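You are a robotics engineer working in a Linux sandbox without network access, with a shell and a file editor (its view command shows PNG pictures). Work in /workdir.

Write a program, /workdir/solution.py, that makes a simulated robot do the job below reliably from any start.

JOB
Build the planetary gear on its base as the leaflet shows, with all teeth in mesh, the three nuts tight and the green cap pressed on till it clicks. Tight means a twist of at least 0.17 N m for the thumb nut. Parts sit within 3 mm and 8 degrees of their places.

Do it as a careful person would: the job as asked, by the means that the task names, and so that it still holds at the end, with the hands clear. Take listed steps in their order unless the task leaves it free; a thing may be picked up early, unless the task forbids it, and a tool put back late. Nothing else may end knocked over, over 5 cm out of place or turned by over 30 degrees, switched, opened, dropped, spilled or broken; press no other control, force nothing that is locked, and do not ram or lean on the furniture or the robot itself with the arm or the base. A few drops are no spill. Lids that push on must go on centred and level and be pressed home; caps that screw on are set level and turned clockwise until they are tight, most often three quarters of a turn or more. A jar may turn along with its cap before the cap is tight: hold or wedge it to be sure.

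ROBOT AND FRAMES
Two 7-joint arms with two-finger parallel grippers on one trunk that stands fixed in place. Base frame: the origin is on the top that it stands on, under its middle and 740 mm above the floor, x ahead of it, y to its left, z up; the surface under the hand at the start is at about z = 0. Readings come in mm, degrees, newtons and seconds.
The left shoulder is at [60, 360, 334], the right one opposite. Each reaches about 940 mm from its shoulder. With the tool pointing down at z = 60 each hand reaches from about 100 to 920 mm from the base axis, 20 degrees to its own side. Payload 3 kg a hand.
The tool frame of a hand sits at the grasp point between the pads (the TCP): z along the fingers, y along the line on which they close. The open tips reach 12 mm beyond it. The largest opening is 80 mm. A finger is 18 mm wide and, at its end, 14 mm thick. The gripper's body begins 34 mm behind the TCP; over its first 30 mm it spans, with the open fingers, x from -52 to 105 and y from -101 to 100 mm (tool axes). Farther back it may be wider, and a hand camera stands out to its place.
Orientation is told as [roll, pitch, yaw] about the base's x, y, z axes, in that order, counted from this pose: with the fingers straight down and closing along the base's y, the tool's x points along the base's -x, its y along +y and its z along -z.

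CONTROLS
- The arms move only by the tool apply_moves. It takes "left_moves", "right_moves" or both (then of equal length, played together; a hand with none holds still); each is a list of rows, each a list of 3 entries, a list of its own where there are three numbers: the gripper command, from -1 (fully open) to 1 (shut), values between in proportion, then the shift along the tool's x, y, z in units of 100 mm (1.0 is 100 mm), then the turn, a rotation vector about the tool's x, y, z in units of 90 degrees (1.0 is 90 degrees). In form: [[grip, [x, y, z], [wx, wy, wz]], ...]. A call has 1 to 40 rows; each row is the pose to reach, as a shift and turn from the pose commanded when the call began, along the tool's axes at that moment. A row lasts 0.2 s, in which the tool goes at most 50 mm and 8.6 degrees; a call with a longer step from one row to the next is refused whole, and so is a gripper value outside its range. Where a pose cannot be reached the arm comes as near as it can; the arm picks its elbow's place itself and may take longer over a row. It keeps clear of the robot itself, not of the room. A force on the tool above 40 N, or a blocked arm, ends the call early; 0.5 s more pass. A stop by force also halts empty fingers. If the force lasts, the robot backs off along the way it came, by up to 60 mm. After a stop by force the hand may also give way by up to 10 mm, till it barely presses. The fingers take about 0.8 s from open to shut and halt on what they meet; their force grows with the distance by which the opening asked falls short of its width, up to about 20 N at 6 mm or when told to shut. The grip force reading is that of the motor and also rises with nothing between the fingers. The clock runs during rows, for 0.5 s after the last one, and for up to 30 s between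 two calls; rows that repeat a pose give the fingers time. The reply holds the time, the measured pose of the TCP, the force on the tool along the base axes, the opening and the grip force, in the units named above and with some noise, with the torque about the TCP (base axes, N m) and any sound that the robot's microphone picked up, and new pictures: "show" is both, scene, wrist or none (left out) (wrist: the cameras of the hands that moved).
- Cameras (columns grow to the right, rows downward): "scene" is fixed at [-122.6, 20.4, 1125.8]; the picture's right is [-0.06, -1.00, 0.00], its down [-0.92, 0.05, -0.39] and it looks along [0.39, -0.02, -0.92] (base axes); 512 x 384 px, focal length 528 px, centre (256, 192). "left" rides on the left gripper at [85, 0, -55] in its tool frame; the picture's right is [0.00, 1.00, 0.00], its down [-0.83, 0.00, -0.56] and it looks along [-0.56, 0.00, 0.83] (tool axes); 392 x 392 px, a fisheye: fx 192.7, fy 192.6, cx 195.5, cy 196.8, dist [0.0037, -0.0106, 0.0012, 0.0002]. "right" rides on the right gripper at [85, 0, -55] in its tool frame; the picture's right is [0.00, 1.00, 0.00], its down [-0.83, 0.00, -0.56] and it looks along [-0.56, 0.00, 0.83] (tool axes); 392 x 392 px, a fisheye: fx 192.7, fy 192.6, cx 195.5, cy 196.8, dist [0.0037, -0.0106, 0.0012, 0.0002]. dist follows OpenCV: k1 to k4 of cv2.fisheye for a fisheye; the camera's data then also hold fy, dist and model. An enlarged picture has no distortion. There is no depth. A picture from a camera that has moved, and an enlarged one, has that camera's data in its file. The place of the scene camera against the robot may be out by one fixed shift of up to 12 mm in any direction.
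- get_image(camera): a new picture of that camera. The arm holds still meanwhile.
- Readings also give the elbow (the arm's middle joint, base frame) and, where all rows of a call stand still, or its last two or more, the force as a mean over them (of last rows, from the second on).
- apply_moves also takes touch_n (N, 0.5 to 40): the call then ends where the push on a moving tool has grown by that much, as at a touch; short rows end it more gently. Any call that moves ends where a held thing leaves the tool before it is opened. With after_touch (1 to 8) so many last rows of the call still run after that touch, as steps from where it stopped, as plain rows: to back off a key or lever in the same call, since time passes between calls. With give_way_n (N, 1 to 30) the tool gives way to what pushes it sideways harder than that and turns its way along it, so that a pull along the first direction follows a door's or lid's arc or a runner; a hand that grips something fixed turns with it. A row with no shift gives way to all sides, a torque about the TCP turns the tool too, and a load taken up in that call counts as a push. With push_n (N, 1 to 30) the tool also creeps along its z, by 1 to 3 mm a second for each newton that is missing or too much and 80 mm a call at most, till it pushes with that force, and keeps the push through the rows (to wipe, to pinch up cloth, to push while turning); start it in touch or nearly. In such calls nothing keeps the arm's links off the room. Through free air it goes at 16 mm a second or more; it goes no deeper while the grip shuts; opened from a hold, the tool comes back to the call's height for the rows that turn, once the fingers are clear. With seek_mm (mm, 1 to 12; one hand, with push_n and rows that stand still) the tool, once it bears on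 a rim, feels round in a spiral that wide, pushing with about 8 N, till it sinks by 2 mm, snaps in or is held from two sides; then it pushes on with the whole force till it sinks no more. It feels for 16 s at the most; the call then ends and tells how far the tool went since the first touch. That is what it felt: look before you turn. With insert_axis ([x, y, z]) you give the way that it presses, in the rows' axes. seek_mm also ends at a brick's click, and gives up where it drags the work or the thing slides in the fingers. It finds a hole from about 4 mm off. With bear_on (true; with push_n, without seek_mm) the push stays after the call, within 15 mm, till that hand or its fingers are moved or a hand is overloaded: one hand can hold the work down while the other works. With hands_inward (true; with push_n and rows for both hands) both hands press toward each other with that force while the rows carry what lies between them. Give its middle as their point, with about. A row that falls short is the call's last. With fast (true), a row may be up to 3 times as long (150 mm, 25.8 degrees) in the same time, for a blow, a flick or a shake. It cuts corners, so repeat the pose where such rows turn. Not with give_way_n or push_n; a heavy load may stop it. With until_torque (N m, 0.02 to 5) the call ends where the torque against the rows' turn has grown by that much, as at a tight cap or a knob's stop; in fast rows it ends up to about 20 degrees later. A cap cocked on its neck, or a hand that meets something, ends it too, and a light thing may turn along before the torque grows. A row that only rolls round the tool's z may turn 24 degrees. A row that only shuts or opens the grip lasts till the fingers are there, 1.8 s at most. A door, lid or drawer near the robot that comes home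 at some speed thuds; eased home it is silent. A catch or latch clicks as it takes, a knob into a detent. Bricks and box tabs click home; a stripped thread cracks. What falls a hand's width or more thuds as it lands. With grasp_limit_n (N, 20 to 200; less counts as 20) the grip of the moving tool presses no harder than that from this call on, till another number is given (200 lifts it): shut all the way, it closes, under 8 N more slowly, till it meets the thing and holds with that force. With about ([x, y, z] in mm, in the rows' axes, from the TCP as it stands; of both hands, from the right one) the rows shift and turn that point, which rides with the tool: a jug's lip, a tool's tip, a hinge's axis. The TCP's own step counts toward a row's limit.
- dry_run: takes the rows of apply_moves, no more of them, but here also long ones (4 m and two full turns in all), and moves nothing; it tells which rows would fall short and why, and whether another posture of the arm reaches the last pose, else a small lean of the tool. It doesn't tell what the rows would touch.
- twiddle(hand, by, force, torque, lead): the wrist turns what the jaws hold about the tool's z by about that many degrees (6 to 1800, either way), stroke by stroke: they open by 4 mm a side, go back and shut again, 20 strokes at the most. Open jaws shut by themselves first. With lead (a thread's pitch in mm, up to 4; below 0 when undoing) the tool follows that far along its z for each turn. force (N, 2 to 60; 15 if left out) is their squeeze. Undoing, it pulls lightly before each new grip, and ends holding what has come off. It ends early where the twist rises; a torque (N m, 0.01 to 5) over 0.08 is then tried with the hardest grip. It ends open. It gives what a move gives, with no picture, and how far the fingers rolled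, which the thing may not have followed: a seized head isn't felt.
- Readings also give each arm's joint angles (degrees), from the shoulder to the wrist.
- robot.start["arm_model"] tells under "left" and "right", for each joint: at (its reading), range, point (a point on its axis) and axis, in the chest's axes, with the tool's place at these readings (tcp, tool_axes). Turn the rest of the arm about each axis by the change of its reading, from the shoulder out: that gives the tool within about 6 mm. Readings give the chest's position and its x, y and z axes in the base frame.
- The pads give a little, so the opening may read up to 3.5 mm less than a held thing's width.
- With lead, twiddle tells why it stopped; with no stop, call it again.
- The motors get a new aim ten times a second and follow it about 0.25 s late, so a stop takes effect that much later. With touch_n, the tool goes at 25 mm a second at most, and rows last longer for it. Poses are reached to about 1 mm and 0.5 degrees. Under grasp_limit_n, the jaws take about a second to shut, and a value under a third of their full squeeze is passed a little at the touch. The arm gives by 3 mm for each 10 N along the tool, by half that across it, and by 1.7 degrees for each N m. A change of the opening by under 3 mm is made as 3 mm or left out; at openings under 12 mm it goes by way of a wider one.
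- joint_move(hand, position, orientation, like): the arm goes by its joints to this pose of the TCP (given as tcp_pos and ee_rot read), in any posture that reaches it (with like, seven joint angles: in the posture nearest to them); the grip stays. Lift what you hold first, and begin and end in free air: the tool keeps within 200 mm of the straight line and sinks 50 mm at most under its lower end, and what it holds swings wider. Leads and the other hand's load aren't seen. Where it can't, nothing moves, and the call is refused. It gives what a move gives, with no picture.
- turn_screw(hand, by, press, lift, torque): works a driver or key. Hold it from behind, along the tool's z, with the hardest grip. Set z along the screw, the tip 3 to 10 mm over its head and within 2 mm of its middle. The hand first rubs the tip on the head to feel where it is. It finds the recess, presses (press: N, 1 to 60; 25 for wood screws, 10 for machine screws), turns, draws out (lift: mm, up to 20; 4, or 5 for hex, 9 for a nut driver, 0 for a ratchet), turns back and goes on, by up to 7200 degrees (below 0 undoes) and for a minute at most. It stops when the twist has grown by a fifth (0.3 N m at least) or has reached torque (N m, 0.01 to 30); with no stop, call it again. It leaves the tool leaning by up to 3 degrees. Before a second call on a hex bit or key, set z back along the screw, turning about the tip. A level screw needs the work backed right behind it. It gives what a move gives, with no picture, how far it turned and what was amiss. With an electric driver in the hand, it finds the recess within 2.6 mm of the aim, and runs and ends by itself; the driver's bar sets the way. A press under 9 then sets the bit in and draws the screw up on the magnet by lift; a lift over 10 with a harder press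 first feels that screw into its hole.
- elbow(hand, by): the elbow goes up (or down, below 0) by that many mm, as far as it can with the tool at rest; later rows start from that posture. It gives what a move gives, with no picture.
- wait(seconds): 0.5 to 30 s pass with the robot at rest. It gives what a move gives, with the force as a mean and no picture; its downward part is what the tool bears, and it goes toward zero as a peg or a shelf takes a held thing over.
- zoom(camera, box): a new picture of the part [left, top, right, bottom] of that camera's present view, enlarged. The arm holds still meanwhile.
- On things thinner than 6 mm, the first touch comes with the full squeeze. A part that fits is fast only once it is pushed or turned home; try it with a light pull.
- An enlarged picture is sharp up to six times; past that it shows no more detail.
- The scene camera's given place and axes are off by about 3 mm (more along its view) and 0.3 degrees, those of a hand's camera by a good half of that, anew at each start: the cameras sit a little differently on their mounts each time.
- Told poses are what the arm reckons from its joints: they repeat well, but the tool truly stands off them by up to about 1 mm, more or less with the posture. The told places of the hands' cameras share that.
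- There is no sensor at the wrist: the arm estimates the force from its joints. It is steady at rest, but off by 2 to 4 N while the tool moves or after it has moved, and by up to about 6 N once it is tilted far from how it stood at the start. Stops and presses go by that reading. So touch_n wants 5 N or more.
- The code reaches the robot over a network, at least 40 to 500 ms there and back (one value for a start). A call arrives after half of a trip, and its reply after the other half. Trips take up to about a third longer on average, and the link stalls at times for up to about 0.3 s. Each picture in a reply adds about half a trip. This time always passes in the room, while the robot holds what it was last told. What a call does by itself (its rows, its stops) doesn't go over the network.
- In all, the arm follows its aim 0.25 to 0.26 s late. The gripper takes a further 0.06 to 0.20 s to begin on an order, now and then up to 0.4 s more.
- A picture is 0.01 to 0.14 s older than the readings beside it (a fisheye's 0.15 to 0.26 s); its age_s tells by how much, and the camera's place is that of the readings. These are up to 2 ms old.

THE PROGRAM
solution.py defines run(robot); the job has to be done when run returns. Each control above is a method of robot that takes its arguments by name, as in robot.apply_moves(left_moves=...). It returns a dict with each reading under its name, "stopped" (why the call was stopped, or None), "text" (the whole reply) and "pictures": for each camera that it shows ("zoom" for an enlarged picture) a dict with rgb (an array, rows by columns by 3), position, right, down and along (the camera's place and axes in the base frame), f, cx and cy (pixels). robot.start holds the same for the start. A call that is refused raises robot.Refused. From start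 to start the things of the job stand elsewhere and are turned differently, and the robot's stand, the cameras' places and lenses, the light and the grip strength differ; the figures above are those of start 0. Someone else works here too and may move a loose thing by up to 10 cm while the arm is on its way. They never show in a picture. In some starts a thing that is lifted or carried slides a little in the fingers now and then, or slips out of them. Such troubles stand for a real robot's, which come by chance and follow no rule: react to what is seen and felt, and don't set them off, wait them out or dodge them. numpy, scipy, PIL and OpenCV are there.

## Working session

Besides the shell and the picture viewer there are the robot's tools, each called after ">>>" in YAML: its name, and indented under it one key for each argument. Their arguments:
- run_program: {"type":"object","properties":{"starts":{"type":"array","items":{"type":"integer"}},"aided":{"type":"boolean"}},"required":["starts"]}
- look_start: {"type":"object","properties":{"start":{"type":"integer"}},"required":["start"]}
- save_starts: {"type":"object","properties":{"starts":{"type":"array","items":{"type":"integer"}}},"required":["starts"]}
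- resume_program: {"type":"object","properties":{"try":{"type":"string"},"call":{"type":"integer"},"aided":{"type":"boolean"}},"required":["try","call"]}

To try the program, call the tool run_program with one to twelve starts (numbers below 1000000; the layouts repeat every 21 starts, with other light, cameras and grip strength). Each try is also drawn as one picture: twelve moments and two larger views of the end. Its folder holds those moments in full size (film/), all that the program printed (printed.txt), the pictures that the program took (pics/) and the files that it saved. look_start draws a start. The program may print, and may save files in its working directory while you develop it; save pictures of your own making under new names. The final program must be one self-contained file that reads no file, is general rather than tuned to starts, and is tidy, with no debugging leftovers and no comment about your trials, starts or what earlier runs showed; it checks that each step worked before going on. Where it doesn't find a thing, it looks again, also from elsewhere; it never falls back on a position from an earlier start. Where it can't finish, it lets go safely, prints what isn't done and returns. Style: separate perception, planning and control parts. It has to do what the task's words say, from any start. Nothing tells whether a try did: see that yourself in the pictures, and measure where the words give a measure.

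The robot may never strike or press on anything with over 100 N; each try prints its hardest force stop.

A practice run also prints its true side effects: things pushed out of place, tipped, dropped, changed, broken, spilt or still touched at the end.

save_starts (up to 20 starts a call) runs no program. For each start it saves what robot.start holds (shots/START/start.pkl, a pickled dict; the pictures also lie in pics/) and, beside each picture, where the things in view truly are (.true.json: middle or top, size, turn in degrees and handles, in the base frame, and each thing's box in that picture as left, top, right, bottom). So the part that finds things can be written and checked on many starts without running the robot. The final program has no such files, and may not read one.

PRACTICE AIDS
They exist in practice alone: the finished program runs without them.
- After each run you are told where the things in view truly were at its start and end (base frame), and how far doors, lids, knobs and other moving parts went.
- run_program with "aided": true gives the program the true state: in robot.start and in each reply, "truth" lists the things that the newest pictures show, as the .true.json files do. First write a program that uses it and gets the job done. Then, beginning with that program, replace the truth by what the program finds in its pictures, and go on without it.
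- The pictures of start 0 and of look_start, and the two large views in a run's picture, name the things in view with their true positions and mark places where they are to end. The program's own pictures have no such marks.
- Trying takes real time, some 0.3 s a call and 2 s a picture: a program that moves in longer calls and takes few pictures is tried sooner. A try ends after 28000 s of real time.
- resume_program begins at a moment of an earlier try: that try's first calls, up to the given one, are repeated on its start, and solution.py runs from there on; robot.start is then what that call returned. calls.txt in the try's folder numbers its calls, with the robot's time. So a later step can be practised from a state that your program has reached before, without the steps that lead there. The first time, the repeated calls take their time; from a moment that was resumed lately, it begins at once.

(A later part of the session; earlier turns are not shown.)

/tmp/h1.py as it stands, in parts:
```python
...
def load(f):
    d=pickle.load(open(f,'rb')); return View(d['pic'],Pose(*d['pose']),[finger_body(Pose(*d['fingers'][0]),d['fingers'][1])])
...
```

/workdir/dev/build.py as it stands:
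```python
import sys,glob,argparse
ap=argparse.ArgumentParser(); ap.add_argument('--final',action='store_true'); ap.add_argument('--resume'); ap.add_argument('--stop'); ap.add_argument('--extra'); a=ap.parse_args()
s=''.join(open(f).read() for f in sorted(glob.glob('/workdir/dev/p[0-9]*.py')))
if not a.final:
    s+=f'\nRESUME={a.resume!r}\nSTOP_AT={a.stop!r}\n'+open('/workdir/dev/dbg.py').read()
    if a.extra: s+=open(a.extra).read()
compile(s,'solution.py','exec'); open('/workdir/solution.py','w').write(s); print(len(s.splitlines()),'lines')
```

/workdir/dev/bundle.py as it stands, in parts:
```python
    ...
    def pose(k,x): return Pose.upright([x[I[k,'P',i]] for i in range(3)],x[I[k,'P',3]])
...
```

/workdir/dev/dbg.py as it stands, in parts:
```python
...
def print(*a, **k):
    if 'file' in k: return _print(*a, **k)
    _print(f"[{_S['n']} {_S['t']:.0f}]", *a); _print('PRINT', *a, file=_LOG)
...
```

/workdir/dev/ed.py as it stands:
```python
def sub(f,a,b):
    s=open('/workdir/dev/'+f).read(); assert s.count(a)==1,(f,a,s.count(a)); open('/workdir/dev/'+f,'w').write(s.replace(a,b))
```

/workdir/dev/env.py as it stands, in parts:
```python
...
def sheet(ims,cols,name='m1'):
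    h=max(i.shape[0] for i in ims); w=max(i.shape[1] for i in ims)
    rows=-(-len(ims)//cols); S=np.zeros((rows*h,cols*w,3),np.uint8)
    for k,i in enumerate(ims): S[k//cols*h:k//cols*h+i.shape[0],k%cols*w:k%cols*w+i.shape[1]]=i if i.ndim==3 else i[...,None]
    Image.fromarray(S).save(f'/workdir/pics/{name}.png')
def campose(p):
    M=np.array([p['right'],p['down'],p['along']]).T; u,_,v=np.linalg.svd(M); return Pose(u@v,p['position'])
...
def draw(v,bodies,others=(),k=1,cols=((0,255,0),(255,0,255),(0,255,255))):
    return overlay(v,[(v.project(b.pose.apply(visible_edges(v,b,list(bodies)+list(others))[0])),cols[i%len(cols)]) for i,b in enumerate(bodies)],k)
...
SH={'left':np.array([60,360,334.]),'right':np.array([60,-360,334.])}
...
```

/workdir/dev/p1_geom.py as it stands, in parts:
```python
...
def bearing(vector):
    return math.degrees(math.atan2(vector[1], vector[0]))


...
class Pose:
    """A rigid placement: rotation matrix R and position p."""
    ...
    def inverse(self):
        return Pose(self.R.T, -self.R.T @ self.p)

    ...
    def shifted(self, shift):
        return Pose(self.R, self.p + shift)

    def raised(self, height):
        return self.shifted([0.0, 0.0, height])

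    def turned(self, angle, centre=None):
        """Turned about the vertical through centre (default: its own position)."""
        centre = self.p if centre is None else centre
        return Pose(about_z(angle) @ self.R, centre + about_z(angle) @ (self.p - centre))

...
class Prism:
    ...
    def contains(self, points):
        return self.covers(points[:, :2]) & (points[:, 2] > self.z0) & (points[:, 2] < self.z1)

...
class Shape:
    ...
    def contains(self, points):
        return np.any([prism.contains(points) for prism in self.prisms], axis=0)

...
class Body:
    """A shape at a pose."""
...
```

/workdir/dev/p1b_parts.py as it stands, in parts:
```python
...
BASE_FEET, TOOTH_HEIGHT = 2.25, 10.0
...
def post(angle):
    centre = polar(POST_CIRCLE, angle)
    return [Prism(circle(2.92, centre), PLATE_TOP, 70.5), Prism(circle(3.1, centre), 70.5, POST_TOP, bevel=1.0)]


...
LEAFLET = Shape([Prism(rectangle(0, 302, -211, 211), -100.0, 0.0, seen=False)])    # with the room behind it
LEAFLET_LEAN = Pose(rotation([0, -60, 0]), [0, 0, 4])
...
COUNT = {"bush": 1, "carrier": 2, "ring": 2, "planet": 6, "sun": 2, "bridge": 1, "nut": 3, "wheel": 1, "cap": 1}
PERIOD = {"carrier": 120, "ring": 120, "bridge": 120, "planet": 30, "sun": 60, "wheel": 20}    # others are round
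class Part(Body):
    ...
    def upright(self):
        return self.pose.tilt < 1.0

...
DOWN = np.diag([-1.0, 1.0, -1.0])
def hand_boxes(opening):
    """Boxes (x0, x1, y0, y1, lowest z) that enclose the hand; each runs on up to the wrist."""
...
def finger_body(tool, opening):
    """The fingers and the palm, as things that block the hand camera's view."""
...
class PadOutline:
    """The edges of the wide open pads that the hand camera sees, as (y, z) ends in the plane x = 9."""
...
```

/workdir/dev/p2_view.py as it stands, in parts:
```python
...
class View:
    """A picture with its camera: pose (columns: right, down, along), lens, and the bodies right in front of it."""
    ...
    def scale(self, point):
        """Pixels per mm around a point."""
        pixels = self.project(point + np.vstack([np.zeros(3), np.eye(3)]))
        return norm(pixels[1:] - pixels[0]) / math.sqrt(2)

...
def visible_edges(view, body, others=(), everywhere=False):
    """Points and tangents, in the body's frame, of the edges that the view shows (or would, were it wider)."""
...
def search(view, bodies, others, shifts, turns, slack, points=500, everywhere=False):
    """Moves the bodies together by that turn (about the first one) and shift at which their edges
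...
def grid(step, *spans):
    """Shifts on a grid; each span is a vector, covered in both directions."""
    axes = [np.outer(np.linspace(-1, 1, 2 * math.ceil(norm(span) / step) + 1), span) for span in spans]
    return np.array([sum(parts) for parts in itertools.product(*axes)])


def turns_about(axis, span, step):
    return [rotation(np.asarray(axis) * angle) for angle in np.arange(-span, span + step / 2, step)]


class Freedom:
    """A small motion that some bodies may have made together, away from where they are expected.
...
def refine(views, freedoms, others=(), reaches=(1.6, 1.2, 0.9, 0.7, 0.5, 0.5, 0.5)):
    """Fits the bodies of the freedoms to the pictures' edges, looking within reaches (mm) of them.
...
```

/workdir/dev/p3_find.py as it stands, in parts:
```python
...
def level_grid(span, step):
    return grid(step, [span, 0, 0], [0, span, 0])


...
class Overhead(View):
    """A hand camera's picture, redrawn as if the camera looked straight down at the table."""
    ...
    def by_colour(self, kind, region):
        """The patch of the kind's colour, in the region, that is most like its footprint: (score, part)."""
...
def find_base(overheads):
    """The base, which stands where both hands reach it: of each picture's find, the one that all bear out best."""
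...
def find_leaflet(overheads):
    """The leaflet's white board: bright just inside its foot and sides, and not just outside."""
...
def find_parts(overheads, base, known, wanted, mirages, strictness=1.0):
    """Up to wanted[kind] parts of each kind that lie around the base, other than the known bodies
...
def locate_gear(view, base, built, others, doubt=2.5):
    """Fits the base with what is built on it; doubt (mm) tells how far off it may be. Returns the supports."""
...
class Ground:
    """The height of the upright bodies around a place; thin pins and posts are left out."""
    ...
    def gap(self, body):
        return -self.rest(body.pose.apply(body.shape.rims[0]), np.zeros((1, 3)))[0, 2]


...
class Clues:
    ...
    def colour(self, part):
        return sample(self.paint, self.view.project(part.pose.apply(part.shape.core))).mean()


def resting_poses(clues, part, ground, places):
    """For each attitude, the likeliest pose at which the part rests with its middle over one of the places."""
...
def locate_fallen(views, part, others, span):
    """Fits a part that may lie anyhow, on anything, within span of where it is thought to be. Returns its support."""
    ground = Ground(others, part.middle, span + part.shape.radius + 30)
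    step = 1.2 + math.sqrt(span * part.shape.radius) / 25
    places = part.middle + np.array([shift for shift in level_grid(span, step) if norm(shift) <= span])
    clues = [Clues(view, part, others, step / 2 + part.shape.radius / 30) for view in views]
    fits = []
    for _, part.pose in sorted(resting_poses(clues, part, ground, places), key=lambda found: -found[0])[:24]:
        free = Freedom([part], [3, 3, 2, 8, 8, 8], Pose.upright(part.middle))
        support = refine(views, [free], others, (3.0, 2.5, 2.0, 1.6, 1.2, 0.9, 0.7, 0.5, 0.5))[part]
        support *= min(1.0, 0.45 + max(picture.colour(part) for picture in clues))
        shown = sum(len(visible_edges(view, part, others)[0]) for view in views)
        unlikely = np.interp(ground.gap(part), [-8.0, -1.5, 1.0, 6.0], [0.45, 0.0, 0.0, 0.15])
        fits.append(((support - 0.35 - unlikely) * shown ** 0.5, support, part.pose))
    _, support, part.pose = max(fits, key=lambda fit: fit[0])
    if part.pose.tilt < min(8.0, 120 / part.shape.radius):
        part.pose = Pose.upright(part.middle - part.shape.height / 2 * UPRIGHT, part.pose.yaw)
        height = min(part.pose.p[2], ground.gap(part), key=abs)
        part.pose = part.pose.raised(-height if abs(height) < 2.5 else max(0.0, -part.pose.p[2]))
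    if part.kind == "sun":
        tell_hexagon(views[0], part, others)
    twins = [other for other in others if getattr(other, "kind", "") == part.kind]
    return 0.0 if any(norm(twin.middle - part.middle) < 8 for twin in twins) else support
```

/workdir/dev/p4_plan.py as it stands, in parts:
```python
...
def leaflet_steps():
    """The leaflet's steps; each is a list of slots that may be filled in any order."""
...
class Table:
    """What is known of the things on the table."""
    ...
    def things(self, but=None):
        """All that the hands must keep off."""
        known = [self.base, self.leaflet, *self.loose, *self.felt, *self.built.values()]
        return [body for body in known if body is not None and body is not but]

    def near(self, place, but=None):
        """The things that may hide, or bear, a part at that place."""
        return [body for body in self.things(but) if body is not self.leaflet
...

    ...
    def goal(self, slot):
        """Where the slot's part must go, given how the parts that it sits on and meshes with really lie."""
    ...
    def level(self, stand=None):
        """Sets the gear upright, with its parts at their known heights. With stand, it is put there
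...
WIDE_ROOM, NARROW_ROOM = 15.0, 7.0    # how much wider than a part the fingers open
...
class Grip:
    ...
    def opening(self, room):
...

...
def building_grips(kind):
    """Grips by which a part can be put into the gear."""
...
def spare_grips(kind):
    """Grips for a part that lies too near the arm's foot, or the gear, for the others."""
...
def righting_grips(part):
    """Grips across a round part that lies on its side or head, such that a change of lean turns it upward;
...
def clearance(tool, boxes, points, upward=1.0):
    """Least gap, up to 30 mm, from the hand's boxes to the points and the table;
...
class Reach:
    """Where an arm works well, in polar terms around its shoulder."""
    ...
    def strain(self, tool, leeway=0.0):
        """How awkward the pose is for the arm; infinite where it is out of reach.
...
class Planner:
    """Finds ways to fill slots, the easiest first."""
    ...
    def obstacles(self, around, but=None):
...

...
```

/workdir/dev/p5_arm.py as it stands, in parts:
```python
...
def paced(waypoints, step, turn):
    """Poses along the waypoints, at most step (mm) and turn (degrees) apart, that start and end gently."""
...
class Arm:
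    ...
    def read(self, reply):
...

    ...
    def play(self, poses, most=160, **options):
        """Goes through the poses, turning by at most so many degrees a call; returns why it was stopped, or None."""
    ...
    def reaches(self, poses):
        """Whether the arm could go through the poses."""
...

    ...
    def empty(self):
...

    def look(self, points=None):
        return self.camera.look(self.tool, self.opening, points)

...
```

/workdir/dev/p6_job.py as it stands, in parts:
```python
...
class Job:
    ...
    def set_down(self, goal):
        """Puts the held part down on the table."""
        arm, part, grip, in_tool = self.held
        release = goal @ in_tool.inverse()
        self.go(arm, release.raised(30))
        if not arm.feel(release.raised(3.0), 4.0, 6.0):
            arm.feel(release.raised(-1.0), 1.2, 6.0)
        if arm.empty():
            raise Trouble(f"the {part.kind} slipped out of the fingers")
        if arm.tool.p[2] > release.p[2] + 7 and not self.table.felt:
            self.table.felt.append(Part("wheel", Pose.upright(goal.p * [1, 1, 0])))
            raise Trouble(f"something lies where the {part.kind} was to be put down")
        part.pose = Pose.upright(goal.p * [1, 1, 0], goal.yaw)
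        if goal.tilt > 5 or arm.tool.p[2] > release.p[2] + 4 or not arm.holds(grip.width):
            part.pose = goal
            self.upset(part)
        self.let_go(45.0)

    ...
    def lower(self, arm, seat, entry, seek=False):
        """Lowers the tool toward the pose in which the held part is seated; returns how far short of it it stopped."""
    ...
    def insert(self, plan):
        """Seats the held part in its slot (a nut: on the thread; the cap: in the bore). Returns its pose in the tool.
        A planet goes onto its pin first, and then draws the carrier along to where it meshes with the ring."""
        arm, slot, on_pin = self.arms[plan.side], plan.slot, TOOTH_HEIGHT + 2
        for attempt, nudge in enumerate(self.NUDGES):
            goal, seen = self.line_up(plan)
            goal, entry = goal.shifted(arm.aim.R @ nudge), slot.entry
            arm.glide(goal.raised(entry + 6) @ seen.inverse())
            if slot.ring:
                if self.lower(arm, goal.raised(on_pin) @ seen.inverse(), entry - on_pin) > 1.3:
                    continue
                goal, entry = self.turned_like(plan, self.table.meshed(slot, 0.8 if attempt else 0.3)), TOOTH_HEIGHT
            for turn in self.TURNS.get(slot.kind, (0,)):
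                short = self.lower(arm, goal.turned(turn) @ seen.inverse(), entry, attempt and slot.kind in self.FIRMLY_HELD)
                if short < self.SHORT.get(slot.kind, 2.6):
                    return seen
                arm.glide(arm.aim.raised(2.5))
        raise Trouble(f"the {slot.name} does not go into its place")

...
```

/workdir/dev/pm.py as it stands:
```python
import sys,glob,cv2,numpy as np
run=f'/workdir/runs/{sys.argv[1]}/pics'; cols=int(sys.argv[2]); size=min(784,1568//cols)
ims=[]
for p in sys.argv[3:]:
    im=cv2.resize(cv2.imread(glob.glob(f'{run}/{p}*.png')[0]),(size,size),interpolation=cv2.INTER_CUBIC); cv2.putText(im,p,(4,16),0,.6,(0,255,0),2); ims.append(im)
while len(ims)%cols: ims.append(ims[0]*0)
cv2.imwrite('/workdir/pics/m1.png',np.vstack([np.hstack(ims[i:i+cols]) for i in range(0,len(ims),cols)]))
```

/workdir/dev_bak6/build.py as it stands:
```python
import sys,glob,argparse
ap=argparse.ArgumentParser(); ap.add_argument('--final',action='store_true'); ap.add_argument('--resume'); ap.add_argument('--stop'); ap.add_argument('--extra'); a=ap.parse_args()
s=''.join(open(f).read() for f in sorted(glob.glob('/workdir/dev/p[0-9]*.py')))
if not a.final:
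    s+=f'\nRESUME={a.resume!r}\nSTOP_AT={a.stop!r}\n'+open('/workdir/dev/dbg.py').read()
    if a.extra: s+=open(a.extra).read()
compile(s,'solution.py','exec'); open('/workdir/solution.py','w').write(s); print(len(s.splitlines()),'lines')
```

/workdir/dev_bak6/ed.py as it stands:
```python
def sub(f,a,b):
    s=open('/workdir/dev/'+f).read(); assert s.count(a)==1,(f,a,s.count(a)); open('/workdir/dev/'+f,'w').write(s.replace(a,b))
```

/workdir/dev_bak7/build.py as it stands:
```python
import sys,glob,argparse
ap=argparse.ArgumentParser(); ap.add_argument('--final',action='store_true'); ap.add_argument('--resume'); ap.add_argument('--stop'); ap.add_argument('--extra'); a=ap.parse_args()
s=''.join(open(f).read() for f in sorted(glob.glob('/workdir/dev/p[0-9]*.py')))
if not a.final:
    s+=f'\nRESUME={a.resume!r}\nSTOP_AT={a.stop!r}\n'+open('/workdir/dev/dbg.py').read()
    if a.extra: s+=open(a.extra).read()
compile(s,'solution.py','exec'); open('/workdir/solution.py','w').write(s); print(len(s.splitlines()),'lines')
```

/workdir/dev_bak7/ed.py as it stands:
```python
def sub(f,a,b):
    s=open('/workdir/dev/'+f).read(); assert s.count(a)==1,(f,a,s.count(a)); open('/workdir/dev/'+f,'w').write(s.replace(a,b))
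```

View /workdir/pics/m2.png

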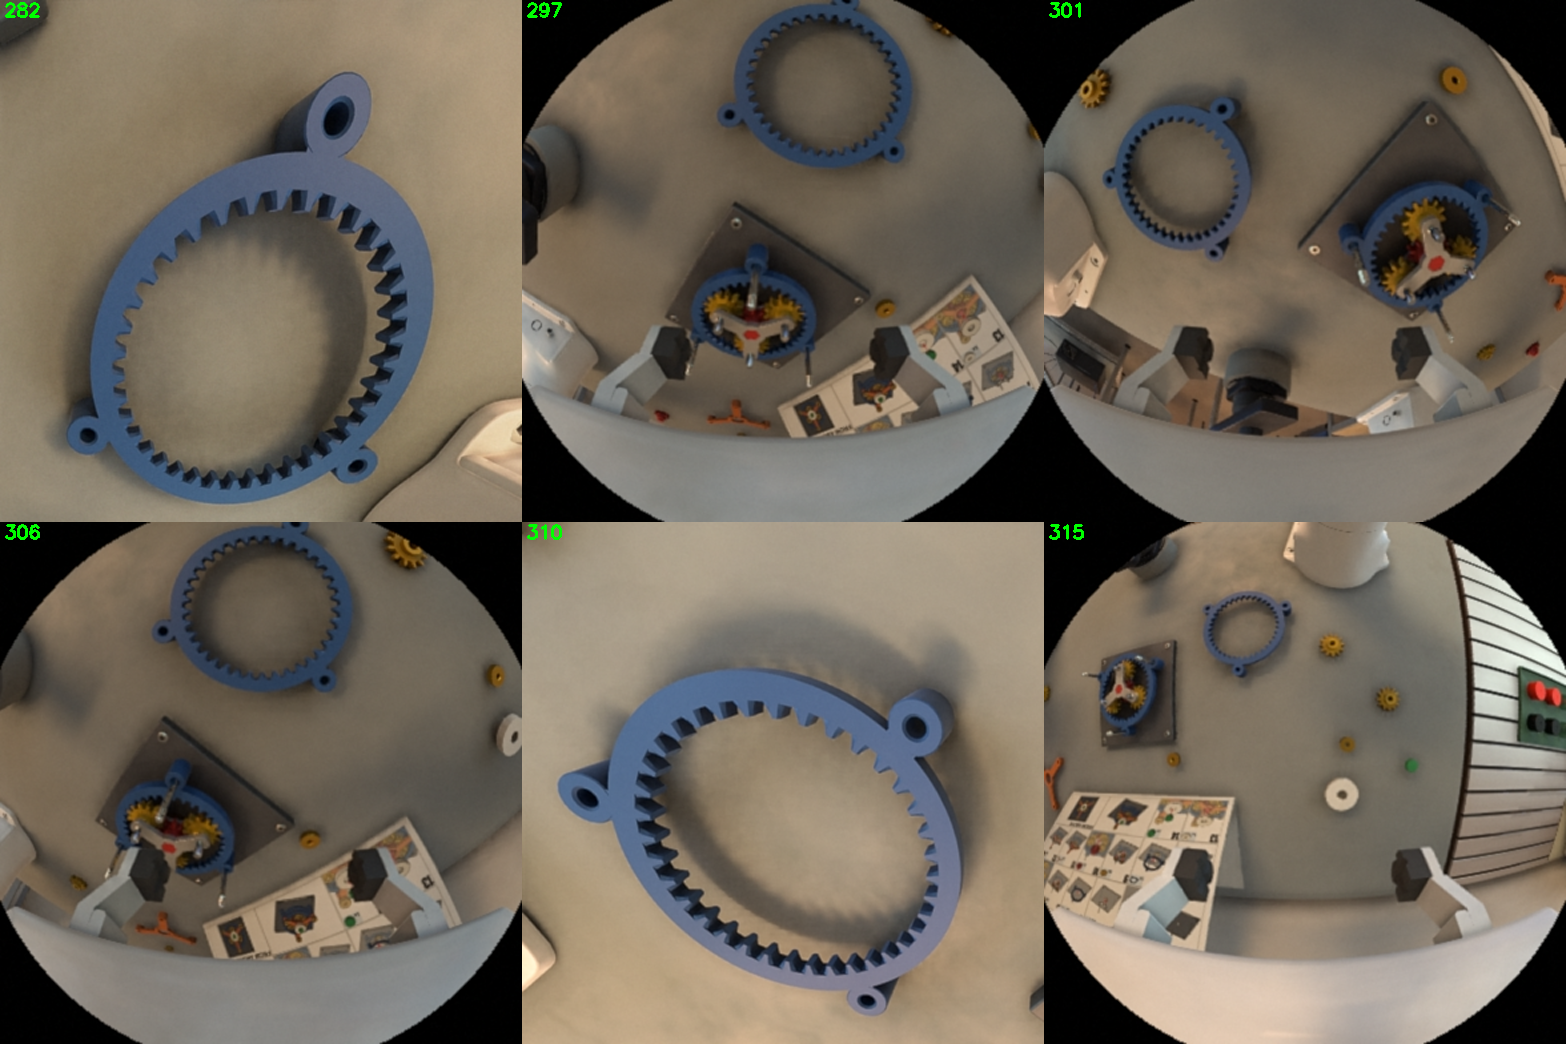

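View /workdir/pics/m1.png

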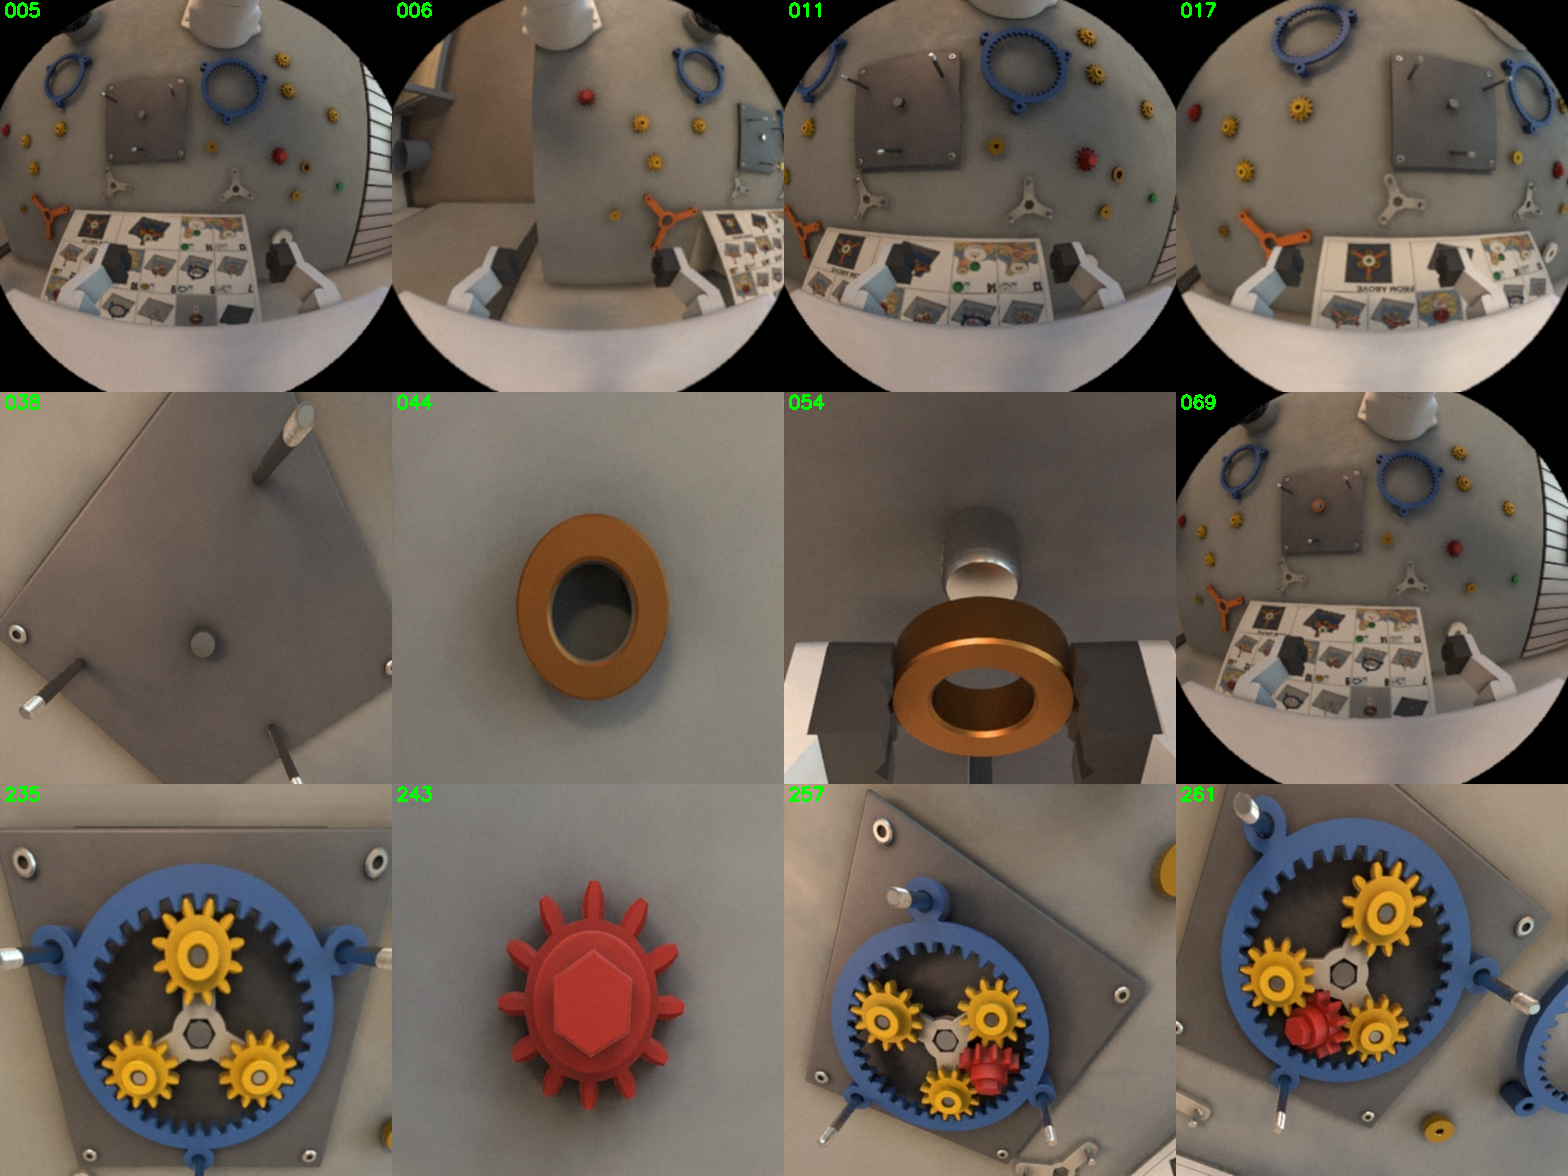

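```bash
cd /workdir/dev; cat > rp.py <<'EOF'
exec(open('/workdir/dev/env.py').read())
import json
def pic(run,n):
    f=glob.glob(f'/workdir/runs/{run}/pics/{n}*.png')[0]; d=json.load(open(f[:-4]+'.json')); d['rgb']=np.array(Image.open(f).convert('RGB')); return d
class FakeRobot:
    def __init__(s,run,tcp):
        s.start={'pictures':{k:pic(run,'000_'+k) for k in ('left','right')}}
def mount_fix(run,side):
    """calibrated minus told, in the tool frame, taking the told mount as nominal"""
    p=pic(run,'000_'+side); cam=campose(p)
    tool=Pose(DOWN,cam.p-DOWN@[85,0,-55]); told=tool.inverse()@cam
    pads=Body(PadOutline(),Pose.upright(np.zeros(3))); view=View(p,told)
    search(view,[pads],[],grid(0.7,*5.0*np.eye(3)),[np.eye(3)],0.4)
    refine([view],[Freedom([pads],[3,3,3,0,0,0],pads.pose)],reaches=(1.0,.8,.6,.6))
    return told,told.shifted(-pads.pose.p)
def views_of(run,side,ns,opening=80):
    told,mount=mount_fix(run,side); out=[]
    for n in ns:
        p=pic(run,n); tool=campose(p)@told.inverse(); out.append(View(p,tool@mount,[finger_body(tool,opening)]))
    return out
def gear_table(y,upto):
    T=Table(SH.values()); steps=leaflet_steps(); names={s.name:s for st in steps for s in st}
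    T.base=Part('base',Pose.upright([294.8,y,BASE_FEET])); T.leaflet=Body(LEAFLET,Pose.upright([500,y,0])@LEAFLET_LEAN)
    for n,s in names.items():
        T.built[s]=Part(s.kind,T.base.pose@s.pose)
        if n==upto: break
    return T,Planner(T,{k:Reach(v) for k,v in SH.items()}),names
EOF
cat > /tmp/t_b.py <<'EOF'
exec(open('/workdir/dev/rp.py').read())
run='025_start301'; T,P,names=gear_table(-10,'carrier 2'); print(mount_fix(run,'left')[1].p)
for ns,span in ((('306','310'),6.0),(('322','326'),25.0),(('331','335'),6.0)):
    vs=views_of(run,'left',ns); part=Part('ring',Pose.upright([213,206,0])); t=time.time()
    s=locate_fallen(vs,part,T.near(part.middle),span); print(ns,round(s,2),part.pose.p,part.pose.yaw,part.pose.tilt,round(time.time()-t))
    for v in vs:
        q=copy.copy(part); print('   single',refine([v],[Freedom([q],[3,3,2,1,1,8],q.pose)],[],(3.,2.,1.2,.7,.5,.5))[q],q.pose.p,len(visible_edges(v,q)[0]),v.scale(q.middle))
sheet([draw(v,[part],k=2 if v.rgb.shape[0]<500 else 1) for v in vs],2)
EOF
python3 /tmp/t_b.py
```

```text
[ 85.47   0.77 -55.16]
('306', '310') 0.42 [211.14 206.72   0.  ] 101.06076454946563 8.537736462515939e-07 10
   single 0.43042071197411 [211.21 206.04  -0.81] 928 0.9686375947353786
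   single 0.44141069397042093 [211.26 206.77   0.06] 879 1.9230281516025587
('322', '326') 0.48 [210.98 206.35   0.  ] 0.6635702003544293 0.0 14
   single 0.47404063205417607 [211.38 205.8   -0.62] 888 0.9668956666219118
   single 0.525891829689298 [210.89 206.47   0.07] 868 1.446888995630773
('331', '335') 0.42 [211.3  206.46   0.  ] 101.03714975294214 8.537736462515939e-07 10
   single 0.4685466377440347 [211.45 205.84  -0.85] 933 0.9681956514281814
   single 0.43507972665148065 [211.46 206.47   0.22] 878 1.933143467317303
```

```bash
cd /workdir/dev; cat > /tmp/t_c.py <<'EOF'
exec(open('/workdir/dev/rp.py').read())
run='025_start306'; T,P,names=gear_table(190,'planet 1c')
vs=views_of(run,'left',('266','270'))
sup=locate_gear(vs[0],T.base,T.built.values(),[],7.0); T.level(); print(T.base.pose.p,[round(s,2) for s in sup.values()])
part=Part('sun',Pose.upright([329,186,25])); s=locate_fallen(vs,part,T.near(part.middle),6.0)
print(s,part.pose.p,part.middle,part.pose.tilt,bearing(part.pose.R[:,2]))
T.loose=[part]
pickle.dump({'base':(T.base.pose.R,T.base.pose.p),'leaflet':(T.leaflet.pose.R,T.leaflet.pose.p),'loose':[('sun',(part.pose.R,part.pose.p))],'built':{s.name:(b.pose.R,b.pose.p) for s,b in T.built.items()}},open('/tmp/S306.pkl','wb'))
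im=[draw(v,[part],T.near(part.middle,part)) for v in vs]; sheet(im,2,'m2')
pts=P.obstacles(part.pose.p,but=part)
for nm,gs in (('build',building_grips('sun')),('spare',spare_grips('sun')),('right',righting_grips(part))):
    rows=[]
    for g in gs:
        tool=part.pose@g.pose; st={k:P.reaches[k].strain(tool) for k in SH}
        if min(st.values())<math.inf: rows.append((round(clearance(tool,hand_boxes(g.opening(NARROW_ROOM)),pts,4.0),1),g.lean,g.width,round(Pose(tool.R@DOWN,tool.p).tilt),round(Pose(tool.R@DOWN,tool.p).yaw),{k:round(v,1) for k,v in st.items()}))
    rows.sort(key=lambda r:-r[0]); print(nm,len(gs),len(rows)); [print('   ',r) for r in rows[:6]]
EOF
python3 /tmp/t_c.py; grep -h -o "stopped in row [0-9]* ([a-z]* hand): the force[^;]*" ../runs/024_start33/log.txt | sed 's/[0-9]\+/N/g' | sort | uniq -c
```

```text
[293.19 191.01   2.14] [0.81, 0.0, 0.93, 0.82, 0.97, 0.0, 0.85]
0.778705636743215 [323.99 195.    27.28] [327.95 187.27  36.21] 44.22638126543591 -62.84802688769322
build 6 4
    (-7.1, 0.0, 15.0, 44, -43, {'left': np.float64(6.3), 'right': inf})
    (-7.2, 0.0, 15.0, 44, -103, {'left': np.float64(6.5), 'right': inf})
    (-9.8, 0.0, 15.0, 44, -163, {'left': np.float64(7.3), 'right': inf})
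    (-9.8, 0.0, 15.0, 44, 17, {'left': np.float64(6.6), 'right': inf})
spare 324 177
    (-6.3, 57, 24.0, 13, 117, {'left': inf, 'right': np.float64(5.8)})
    (-6.9, -24, 24.0, 37, -115, {'left': np.float64(5.1), 'right': inf})
    (-7.1, 28, 24.0, 24, 92, {'left': inf, 'right': np.float64(7.2)})
    (-7.1, 12, 24.0, 33, 99, {'left': inf, 'right': np.float64(7.3)})
    (-7.1, 20, 24.0, 26, 100, {'left': inf, 'right': np.float64(6.7)})
    (-7.1, 28, 24.0, 20, 101, {'left': inf, 'right': np.float64(6.3)})
right 24 20
    (-6.2, 0, 40.5, 0, -63, {'left': np.float64(1.0), 'right': inf})
    (-6.2, 0, 40.5, 0, 117, {'left': inf, 'right': np.float64(3.4)})
    (-6.9, -12, 40.5, 12, -63, {'left': np.float64(4.8), 'right': inf})
    (-6.9, -12, 40.5, 12, -63, {'left': np.float64(4.8), 'right': inf})
    (-6.9, 15, 40.5, 15, 117, {'left': inf, 'right': np.float64(6.7)})
    (-6.9, 15, 40.5, 15, 117, {'left': inf, 'right': np.float64(6.7)})
      8 stopped in row N (left hand): the force on the tool changed by as much 
      1 stopped in row N (left hand): the force on the tool changed by as much heard: snap
      2 stopped in row N (right hand): the force on the tool changed by as muc 
```

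```bash
cd /workdir/dev; cat > /tmp/e4.py <<'EOF'
from ed import sub
sub('p3_find.py','''    ground = Ground(others, part.middle, span + part.shape.radius + 30)
''','''    def fitted(pose):
        """(merit, support, pose) of the fit that begins at the pose."""
        part.pose = pose
        free = Freedom([part], [3, 3, 2, 8, 8, 8], Pose.upright(part.middle))
        share = refine(views, [free], others, (3.0, 2.5, 2.0, 1.6, 1.2, 0.9, 0.7, 0.5, 0.5))[part]
        share *= min(1.0, 0.45 + max(picture.colour(part) for picture in clues))
        shown = sum(len(visible_edges(view, part, others)[0]) for view in views)
        unlikely = np.interp(ground.gap(part), [-8.0, -1.5, 1.0, 6.0], [0.45, 0.0, 0.0, 0.15])
        return (share - 0.35 - unlikely) * shown ** 0.5, share, part.pose

    ground = Ground(others, part.middle, span + part.shape.radius + 30)
''')
sub('p3_find.py','''    fits = []
    for _, part.pose in sorted(resting_poses(clues, part, ground, places), key=lambda found: -found[0])[:24]:
        free = Freedom([part], [3, 3, 2, 8, 8, 8], Pose.upright(part.middle))
        support = refine(views, [free], others, (3.0, 2.5, 2.0, 1.6, 1.2, 0.9, 0.7, 0.5, 0.5))[part]
        support *= min(1.0, 0.45 + max(picture.colour(part) for picture in clues))
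        shown = sum(len(visible_edges(view, part, others)[0]) for view in views)
        unlikely = np.interp(ground.gap(part), [-8.0, -1.5, 1.0, 6.0], [0.45, 0.0, 0.0, 0.15])
        fits.append(((support - 0.35 - unlikely) * shown ** 0.5, support, part.pose))
    _, support, part.pose = max(fits, key=lambda fit: fit[0])
''','''    starts = sorted(resting_poses(clues, part, ground, places), key=lambda found: -found[0])[:24]
    fits = [max((fitted(pose) for _, pose in starts), key=lambda fit: fit[0])]
    for view in views if part.kind in PERIOD else ():    # its teeth, arms or lugs may fit better at another turn
        part.pose = fits[0][2]
        search(view, [part], others, level_grid(1.5, 0.75), turns_about(part.pose.R[:, 2], PERIOD[part.kind] / 2, 1.5), 0.5)
        fits.append(fitted(part.pose))
    _, support, part.pose = max(fits, key=lambda fit: fit[0])
''')
sub('p5_arm.py','''    def look(self, points=None):
        return self.camera''','''    def caught(self):
        """Whether the fingers are shut on something that resists a pull upward."""
        return "force" in (self.play(paced([self.aim, self.aim.raised(16)], 2.0, 2.0), touch_n=20.0) or "")

    def look(self, points=None):
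        return self.camera''')
sub('p6_job.py','''            if arm.empty():
                fallen, self.held = part, None''','''            if arm.empty() or arm.caught() or arm.empty():
                fallen, self.held = part, None''')
EOF
PYTHONPATH=. python3 /tmp/e4.py; python3 /tmp/t_b.py; sed -n 36,66p ../runs/025_start306/calls.txt | tr '\n' ';'; grep -h "fell short\|out of reach" ../runs/024_start{96,75}/log.txt | cut -c1-330 | grep -v "meet the other" | head
```

```text
[ 85.47   0.77 -55.16]
('306', '310') 0.8 [211.13 206.7    0.  ] 115.789019686423 0.0 12
   single 0.826530612244898 [211.09 206.06  -0.84] 882 0.9684865661238293
   single 0.8484500574052812 [211.26 206.75   0.12] 871 1.9235418528238475
('322', '326') 0.81 [210.99 206.31   0.  ] -4.204909000329985 0.0 15
   single 0.8081264108352144 [211.2  205.88  -0.67] 886 0.9667104580207372
   single 0.8350634371395617 [210.99 206.38   0.33] 867 1.4482964206377789
('331', '335') 0.8 [211.28 206.43   0.  ] 115.76900268575497 0.0 11
   single 0.8256467941507312 [211.28 205.86  -0.91] 886 0.9679154970955529
   single 0.8415614236509759 [211.46 206.46   0.29] 871 1.9337082064932662
36 188.9 s dry_run;37 191.5 s apply_moves;38 192.8 s apply_moves;39 194.4 s apply_moves;40 195.9 s apply_moves;41 200.7 s apply_moves;42 201.9 s apply_moves;43 202.2 s zoom;44 203.9 s apply_moves;45 205.4 s apply_moves;46 207.8 s apply_moves;47 209.2 s apply_moves;48 210.6 s apply_moves;49 212.2 s apply_moves;50 212.6 s dry_run;51 213.8 s apply_moves;52 214.9 s apply_moves;53 217.7 s apply_moves;54 220.8 s apply_moves;55 224.6 s apply_moves;56 225.0 s get_image;57 226.2 s get_image;58 238.7 s apply_moves;59 241.3 s apply_moves;60 241.7 s get_image;61 254.7 s apply_moves;62 259.4 s joint_move;63 265.2 s apply_moves;64 265.6 s get_image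;65 283.4 s apply_moves;66 286.9 s apply_moves;PRINT Trouble: the right arm was stopped: fell short.
PRINT Trouble: the right arm was stopped: fell short.
PRINT Trouble: the right arm was stopped: fell short.
PRINT Trouble: the right arm was stopped: fell short.
PRINT Trouble: the right arm was stopped: fell short.
PRINT Trouble: the right arm was stopped: fell short.
PRINT Trouble: the right arm was stopped: fell short.
PRINT Trouble: the right arm was stopped: fell short.
PRINT Trouble: the right arm was stopped: fell short.
PRINT Trouble: the right arm was stopped: fell short.
```

```bash
cd /workdir/dev; PYTHONPATH=. python3 -c "
from ed import sub
sub('p6_job.py','if arm.empty() or arm.caught() or arm.empty():','if arm.caught() or arm.empty():')
sub('p6_job.py','''        Returns the part that has fallen out of them, if one has.\"\"\"''','''        Returns the part that has fallen out of them, if one has; they may then have closed on a post.\"\"\"''')
"; cat > /tmp/t_d.py <<'EOF'
exec(open('/workdir/dev/rp.py').read())
run='025_start306'; T=Table(SH.values())
tops=[Overhead(views_of(run,s,[n])[0],T.columns) for s,n in (('left','005'),('right','006'),('left','011'),('right','017'),('left','021'),('right','025'),('left','029'),('right','033'))]
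T.base=find_base(tops[:2]); T.leaflet=find_leaflet(tops[:2]); print(T.base.pose.p,T.leaflet.pose.p)
for n,strict in ((2,1.0),(8,1.0),(8,.5)):
    ps=find_parts(tops[:n],T.base,T.things(but=T.base),COUNT,[],strict); ks=[p.kind for p in ps]
    print(n,strict,{k:c-ks.count(k) for k,c in COUNT.items() if c!=ks.count(k)},[(p.kind,p.pose.p[:2].round()) for p in ps if p.kind in('wheel','nut','cap','bush','carrier')])
for t in tops:
    s,p=t.by_colour('wheel',t.valid); print(round(s,2),p.pose.p)
EOF
python3 /tmp/t_d.py; python3 pm.py 025_start306 4 005 011 021 029 006 017 025 033
```

```text
[293.   191.44   2.25] [512. 205.   4.]
2 1.0 {'wheel': 1} [('cap', array([444., 678.])), ('nut', array([ 512., -238.])), ('nut', array([365., 334.])), ('nut', array([469., 536.])), ('bush', array([401., 561.])), ('carrier', array([455., 387.])), ('carrier', array([446., 111.]))]
8 1.0 {} [('wheel', array([583., 519.])), ('cap', array([444., 678.])), ('nut', array([365., 332.])), ('nut', array([ 511., -239.])), ('nut', array([469., 536.])), ('bush', array([402., 559.])), ('carrier', array([447., 111.])), ('carrier', array([456., 389.]))]
8 0.5 {} [('wheel', array([583., 519.])), ('cap', array([444., 678.])), ('nut', array([365., 332.])), ('nut', array([ 511., -239.])), ('nut', array([469., 536.])), ('bush', array([402., 559.])), ('carrier', array([447., 111.])), ('carrier', array([456., 389.]))]
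0.59 [682.35 253.7    0.  ]
0.46 [682.24 131.06   0.  ]
0.47 [591.93 307.33   0.  ]
0.53 [526.5    6.54   0.  ]
0.52 [530.24 228.53   0.  ]
0.51 [528.17 152.5    0.  ]
0.48 [597.14 146.78   0.  ]
0.64 [587.48 523.36   0.  ]
```

View /workdir/pics/m1.png

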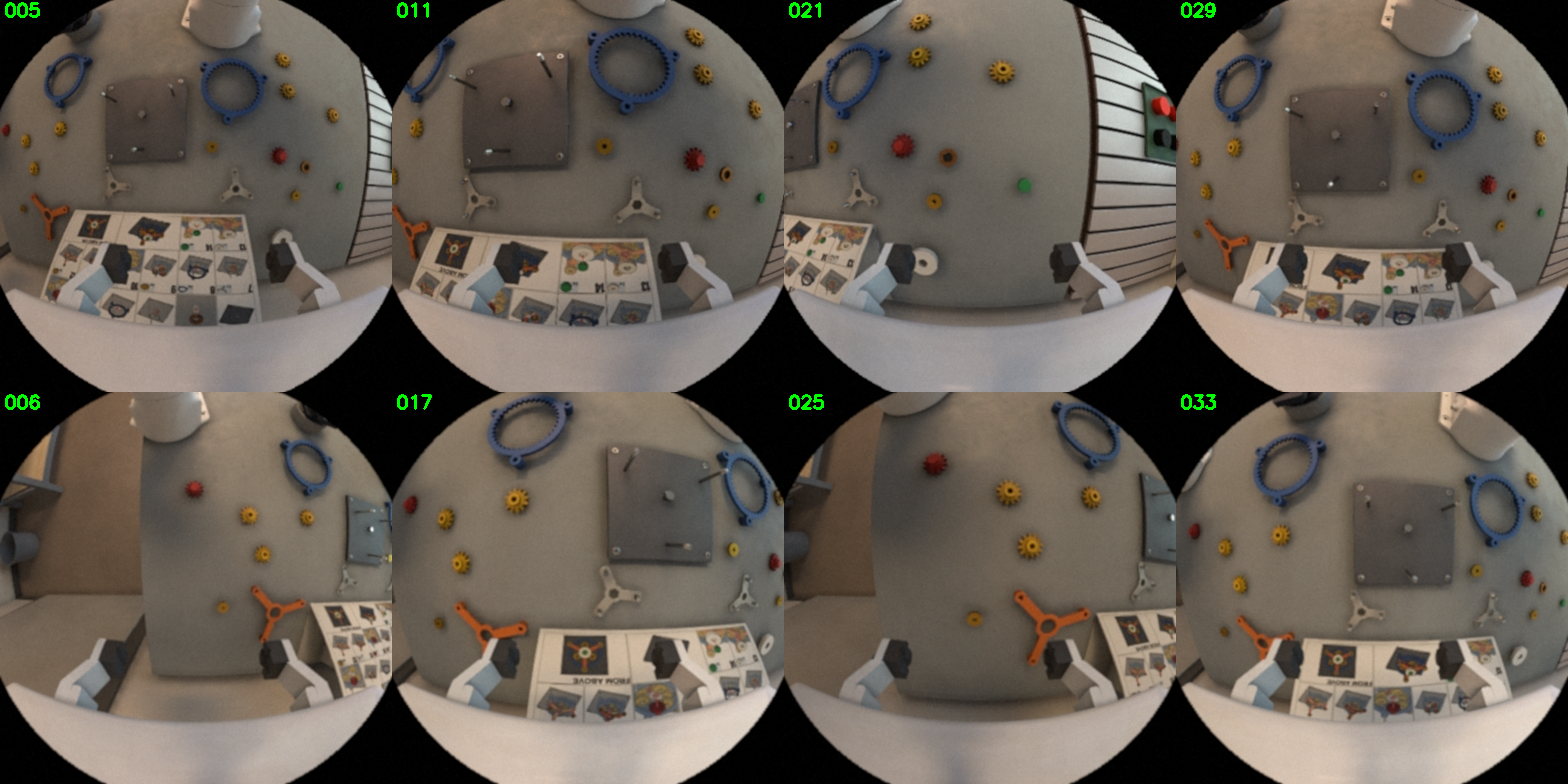

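```bash
cd /workdir/dev; (timeout 100 python3 mock.py 8 --slip 0.15 --tumble 0.5 > /tmp/m1.txt 2>&1 &); python3 /tmp/t_c.py 2>&1 | head -3; sleep 8; cat /tmp/m1.txt | cut -c1-160; python3 build.py --final; rm -rf ../dev_bak8; cp -r /workdir/dev /workdir/dev_bak8; awk 'length>124{print FILENAME": "FNR": "$0}' p*.py; diff ../runs/025_start300/solution.py ../solution.py
```

```text
[293.19 191.01   2.14] [0.81, 0.0, 0.93, 0.82, 0.97, 0.0, 0.85]
0.860125260960334 [324.06 195.    27.28] [327.98 187.26  36.21] 44.16163498315357 -63.126947599164325
build 6 4
== layout 8
2149 lines
p1_geom.py: 200:         beside, across, beyond = (self.contains(points + self.GAP * step) for step in (wall - flat, wall + flat, flat - wall))
p6_job.py: 376:                 short = self.lower(arm, goal.turned(turn) @ seen.inverse(), entry, attempt and slot.kind in self.FIRMLY_HELD)
pm.py: 5:     im=cv2.resize(cv2.imread(glob.glob(f'{run}/{p}*.png')[0]),(size,size),interpolation=cv2.INTER_CUBIC); cv2.putText(im,p,(4,16),0,.6,(0,255,0),2); ims.append(im)
927a928,937
>     def fitted(pose):
>         """(merit, support, pose) of the fit that begins at the pose."""
>         part.pose = pose
>         free = Freedom([part], [3, 3, 2, 8, 8, 8], Pose.upright(part.middle))
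>         share = refine(views, [free], others, (3.0, 2.5, 2.0, 1.6, 1.2, 0.9, 0.7, 0.5, 0.5))[part]
>         share *= min(1.0, 0.45 + max(picture.colour(part) for picture in clues))
>         shown = sum(len(visible_edges(view, part, others)[0]) for view in views)
>         unlikely = np.interp(ground.gap(part), [-8.0, -1.5, 1.0, 6.0], [0.45, 0.0, 0.0, 0.15])
>         return (share - 0.35 - unlikely) * shown ** 0.5, share, part.pose
> 
932,939c942,947
<     fits = []
<     for _, part.pose in sorted(resting_poses(clues, part, ground, places), key=lambda found: -found[0])[:24]:
<         free = Freedom([part], [3, 3, 2, 8, 8, 8], Pose.upright(part.middle))
<         support = refine(views, [free], others, (3.0, 2.5, 2.0, 1.6, 1.2, 0.9, 0.7, 0.5, 0.5))[part]
<         support *= min(1.0, 0.45 + max(picture.colour(part) for picture in clues))
<         shown = sum(len(visible_edges(view, part, others)[0]) for view in views)
<         unlikely = np.interp(ground.gap(part), [-8.0, -1.5, 1.0, 6.0], [0.45, 0.0, 0.0, 0.15])
<         fits.append(((support - 0.35 - unlikely) * shown ** 0.5, support, part.pose))
---
>     starts = sorted(resting_poses(clues, part, ground, places), key=lambda found: -found[0])[:24]
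>     fits = [max((fitted(pose) for _, pose in starts), key=lambda fit: fit[0])]
>     for view in views if part.kind in PERIOD else ():    # its teeth, arms or lugs may fit better at another turn
>         part.pose = fits[0][2]
>         search(view, [part], others, level_grid(1.5, 0.75), turns_about(part.pose.R[:, 2], PERIOD[part.kind] / 2, 1.5), 0.5)
>         fits.append(fitted(part.pose))
1588a1597,1600
>     def caught(self):
>         """Whether the fingers are shut on something that resists a pull upward."""
>         return "force" in (self.play(paced([self.aim, self.aim.raised(16)], 2.0, 2.0), touch_n=20.0) or "")
> 
1915c1927
<         Returns the part that has fallen out of them, if one has."""
---
>         Returns the part that has fallen out of them, if one has; they may then have closed on a post."""
1921c1933
<             if arm.empty():
---
>             if arm.caught() or arm.empty():
```

```bash
cd /workdir/dev; cat > /tmp/e5.py <<'EOF'
from ed import sub
sub('p1_geom.py','''        beside, across, beyond = (self.contains(points + self.GAP * step) for step in (wall - flat, wall + flat, flat - wall))
''','''        beside, across, beyond = (self.contains(points + self.GAP * step)
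                                  for step in (wall - flat, wall + flat, flat - wall))
''')
sub('p6_job.py','''            for turn in self.TURNS.get(slot.kind, (0,)):
                short = self.lower(arm, goal.turned(turn) @ seen.inverse(), entry, attempt and slot.kind in self.FIRMLY_HELD)
''','''            seek = attempt > 0 and slot.kind in self.FIRMLY_HELD
            for turn in self.TURNS.get(slot.kind, (0,)):
                short = self.lower(arm, goal.turned(turn) @ seen.inverse(), entry, seek)
''')
sub('p3_find.py','''        search(view, [part], others, level_grid(1.5, 0.75), turns_about(part.pose.R[:, 2], PERIOD[part.kind] / 2, 1.5), 0.5)
''','''        turns = turns_about(part.pose.R[:, 2], PERIOD[part.kind] / 2, 1.5)
        search(view, [part], others, level_grid(1.5, 0.75), turns, 0.5)
''')
EOF
PYTHONPATH=. python3 /tmp/e5.py; python3 /tmp/t_b.py | grep -v single & timeout 100 python3 mock.py 0 --slip 0.1 --tumble 0.3 | cut -c1-160; wait; cat /tmp/m1.txt | cut -c1-160; python3 build.py --final; rm -rf ../dev_bak8; cp -r /workdir/dev /workdir/dev_bak8
```

```text
== layout 0
Trouble: the left arm was stopped: the held thing left the tool.
Trouble: the left arm was stopped: the held thing left the tool.
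The gear is built.
   sim 1275s calls 490 cpu 34 worst (3.5, 'carrier 1', array([285.,   5.,  60.])) ['relay planet', 'relay planet', 'relay planet', 'relay planet', 'relay planet
[ 85.47   0.77 -55.16]
('306', '310') 0.8 [211.13 206.7    0.  ] 115.789019686423 0.0 12
('322', '326') 0.81 [210.99 206.31   0.  ] -4.204909000329985 0.0 14
('331', '335') 0.8 [211.28 206.43   0.  ] 115.76900268575497 0.0 11
== layout 8
Trouble: the right arm was stopped: the held thing left the tool.
Trouble: the left arm was stopped: the held thing left the tool.
The gear is built.
   sim 1191s calls 457 cpu 19 worst (3.5, 'carrier 1', array([285., -95.,  60.])) ['relay ring', 'relay planet', 'relay planet', 'relay cap']
2152 lines
```

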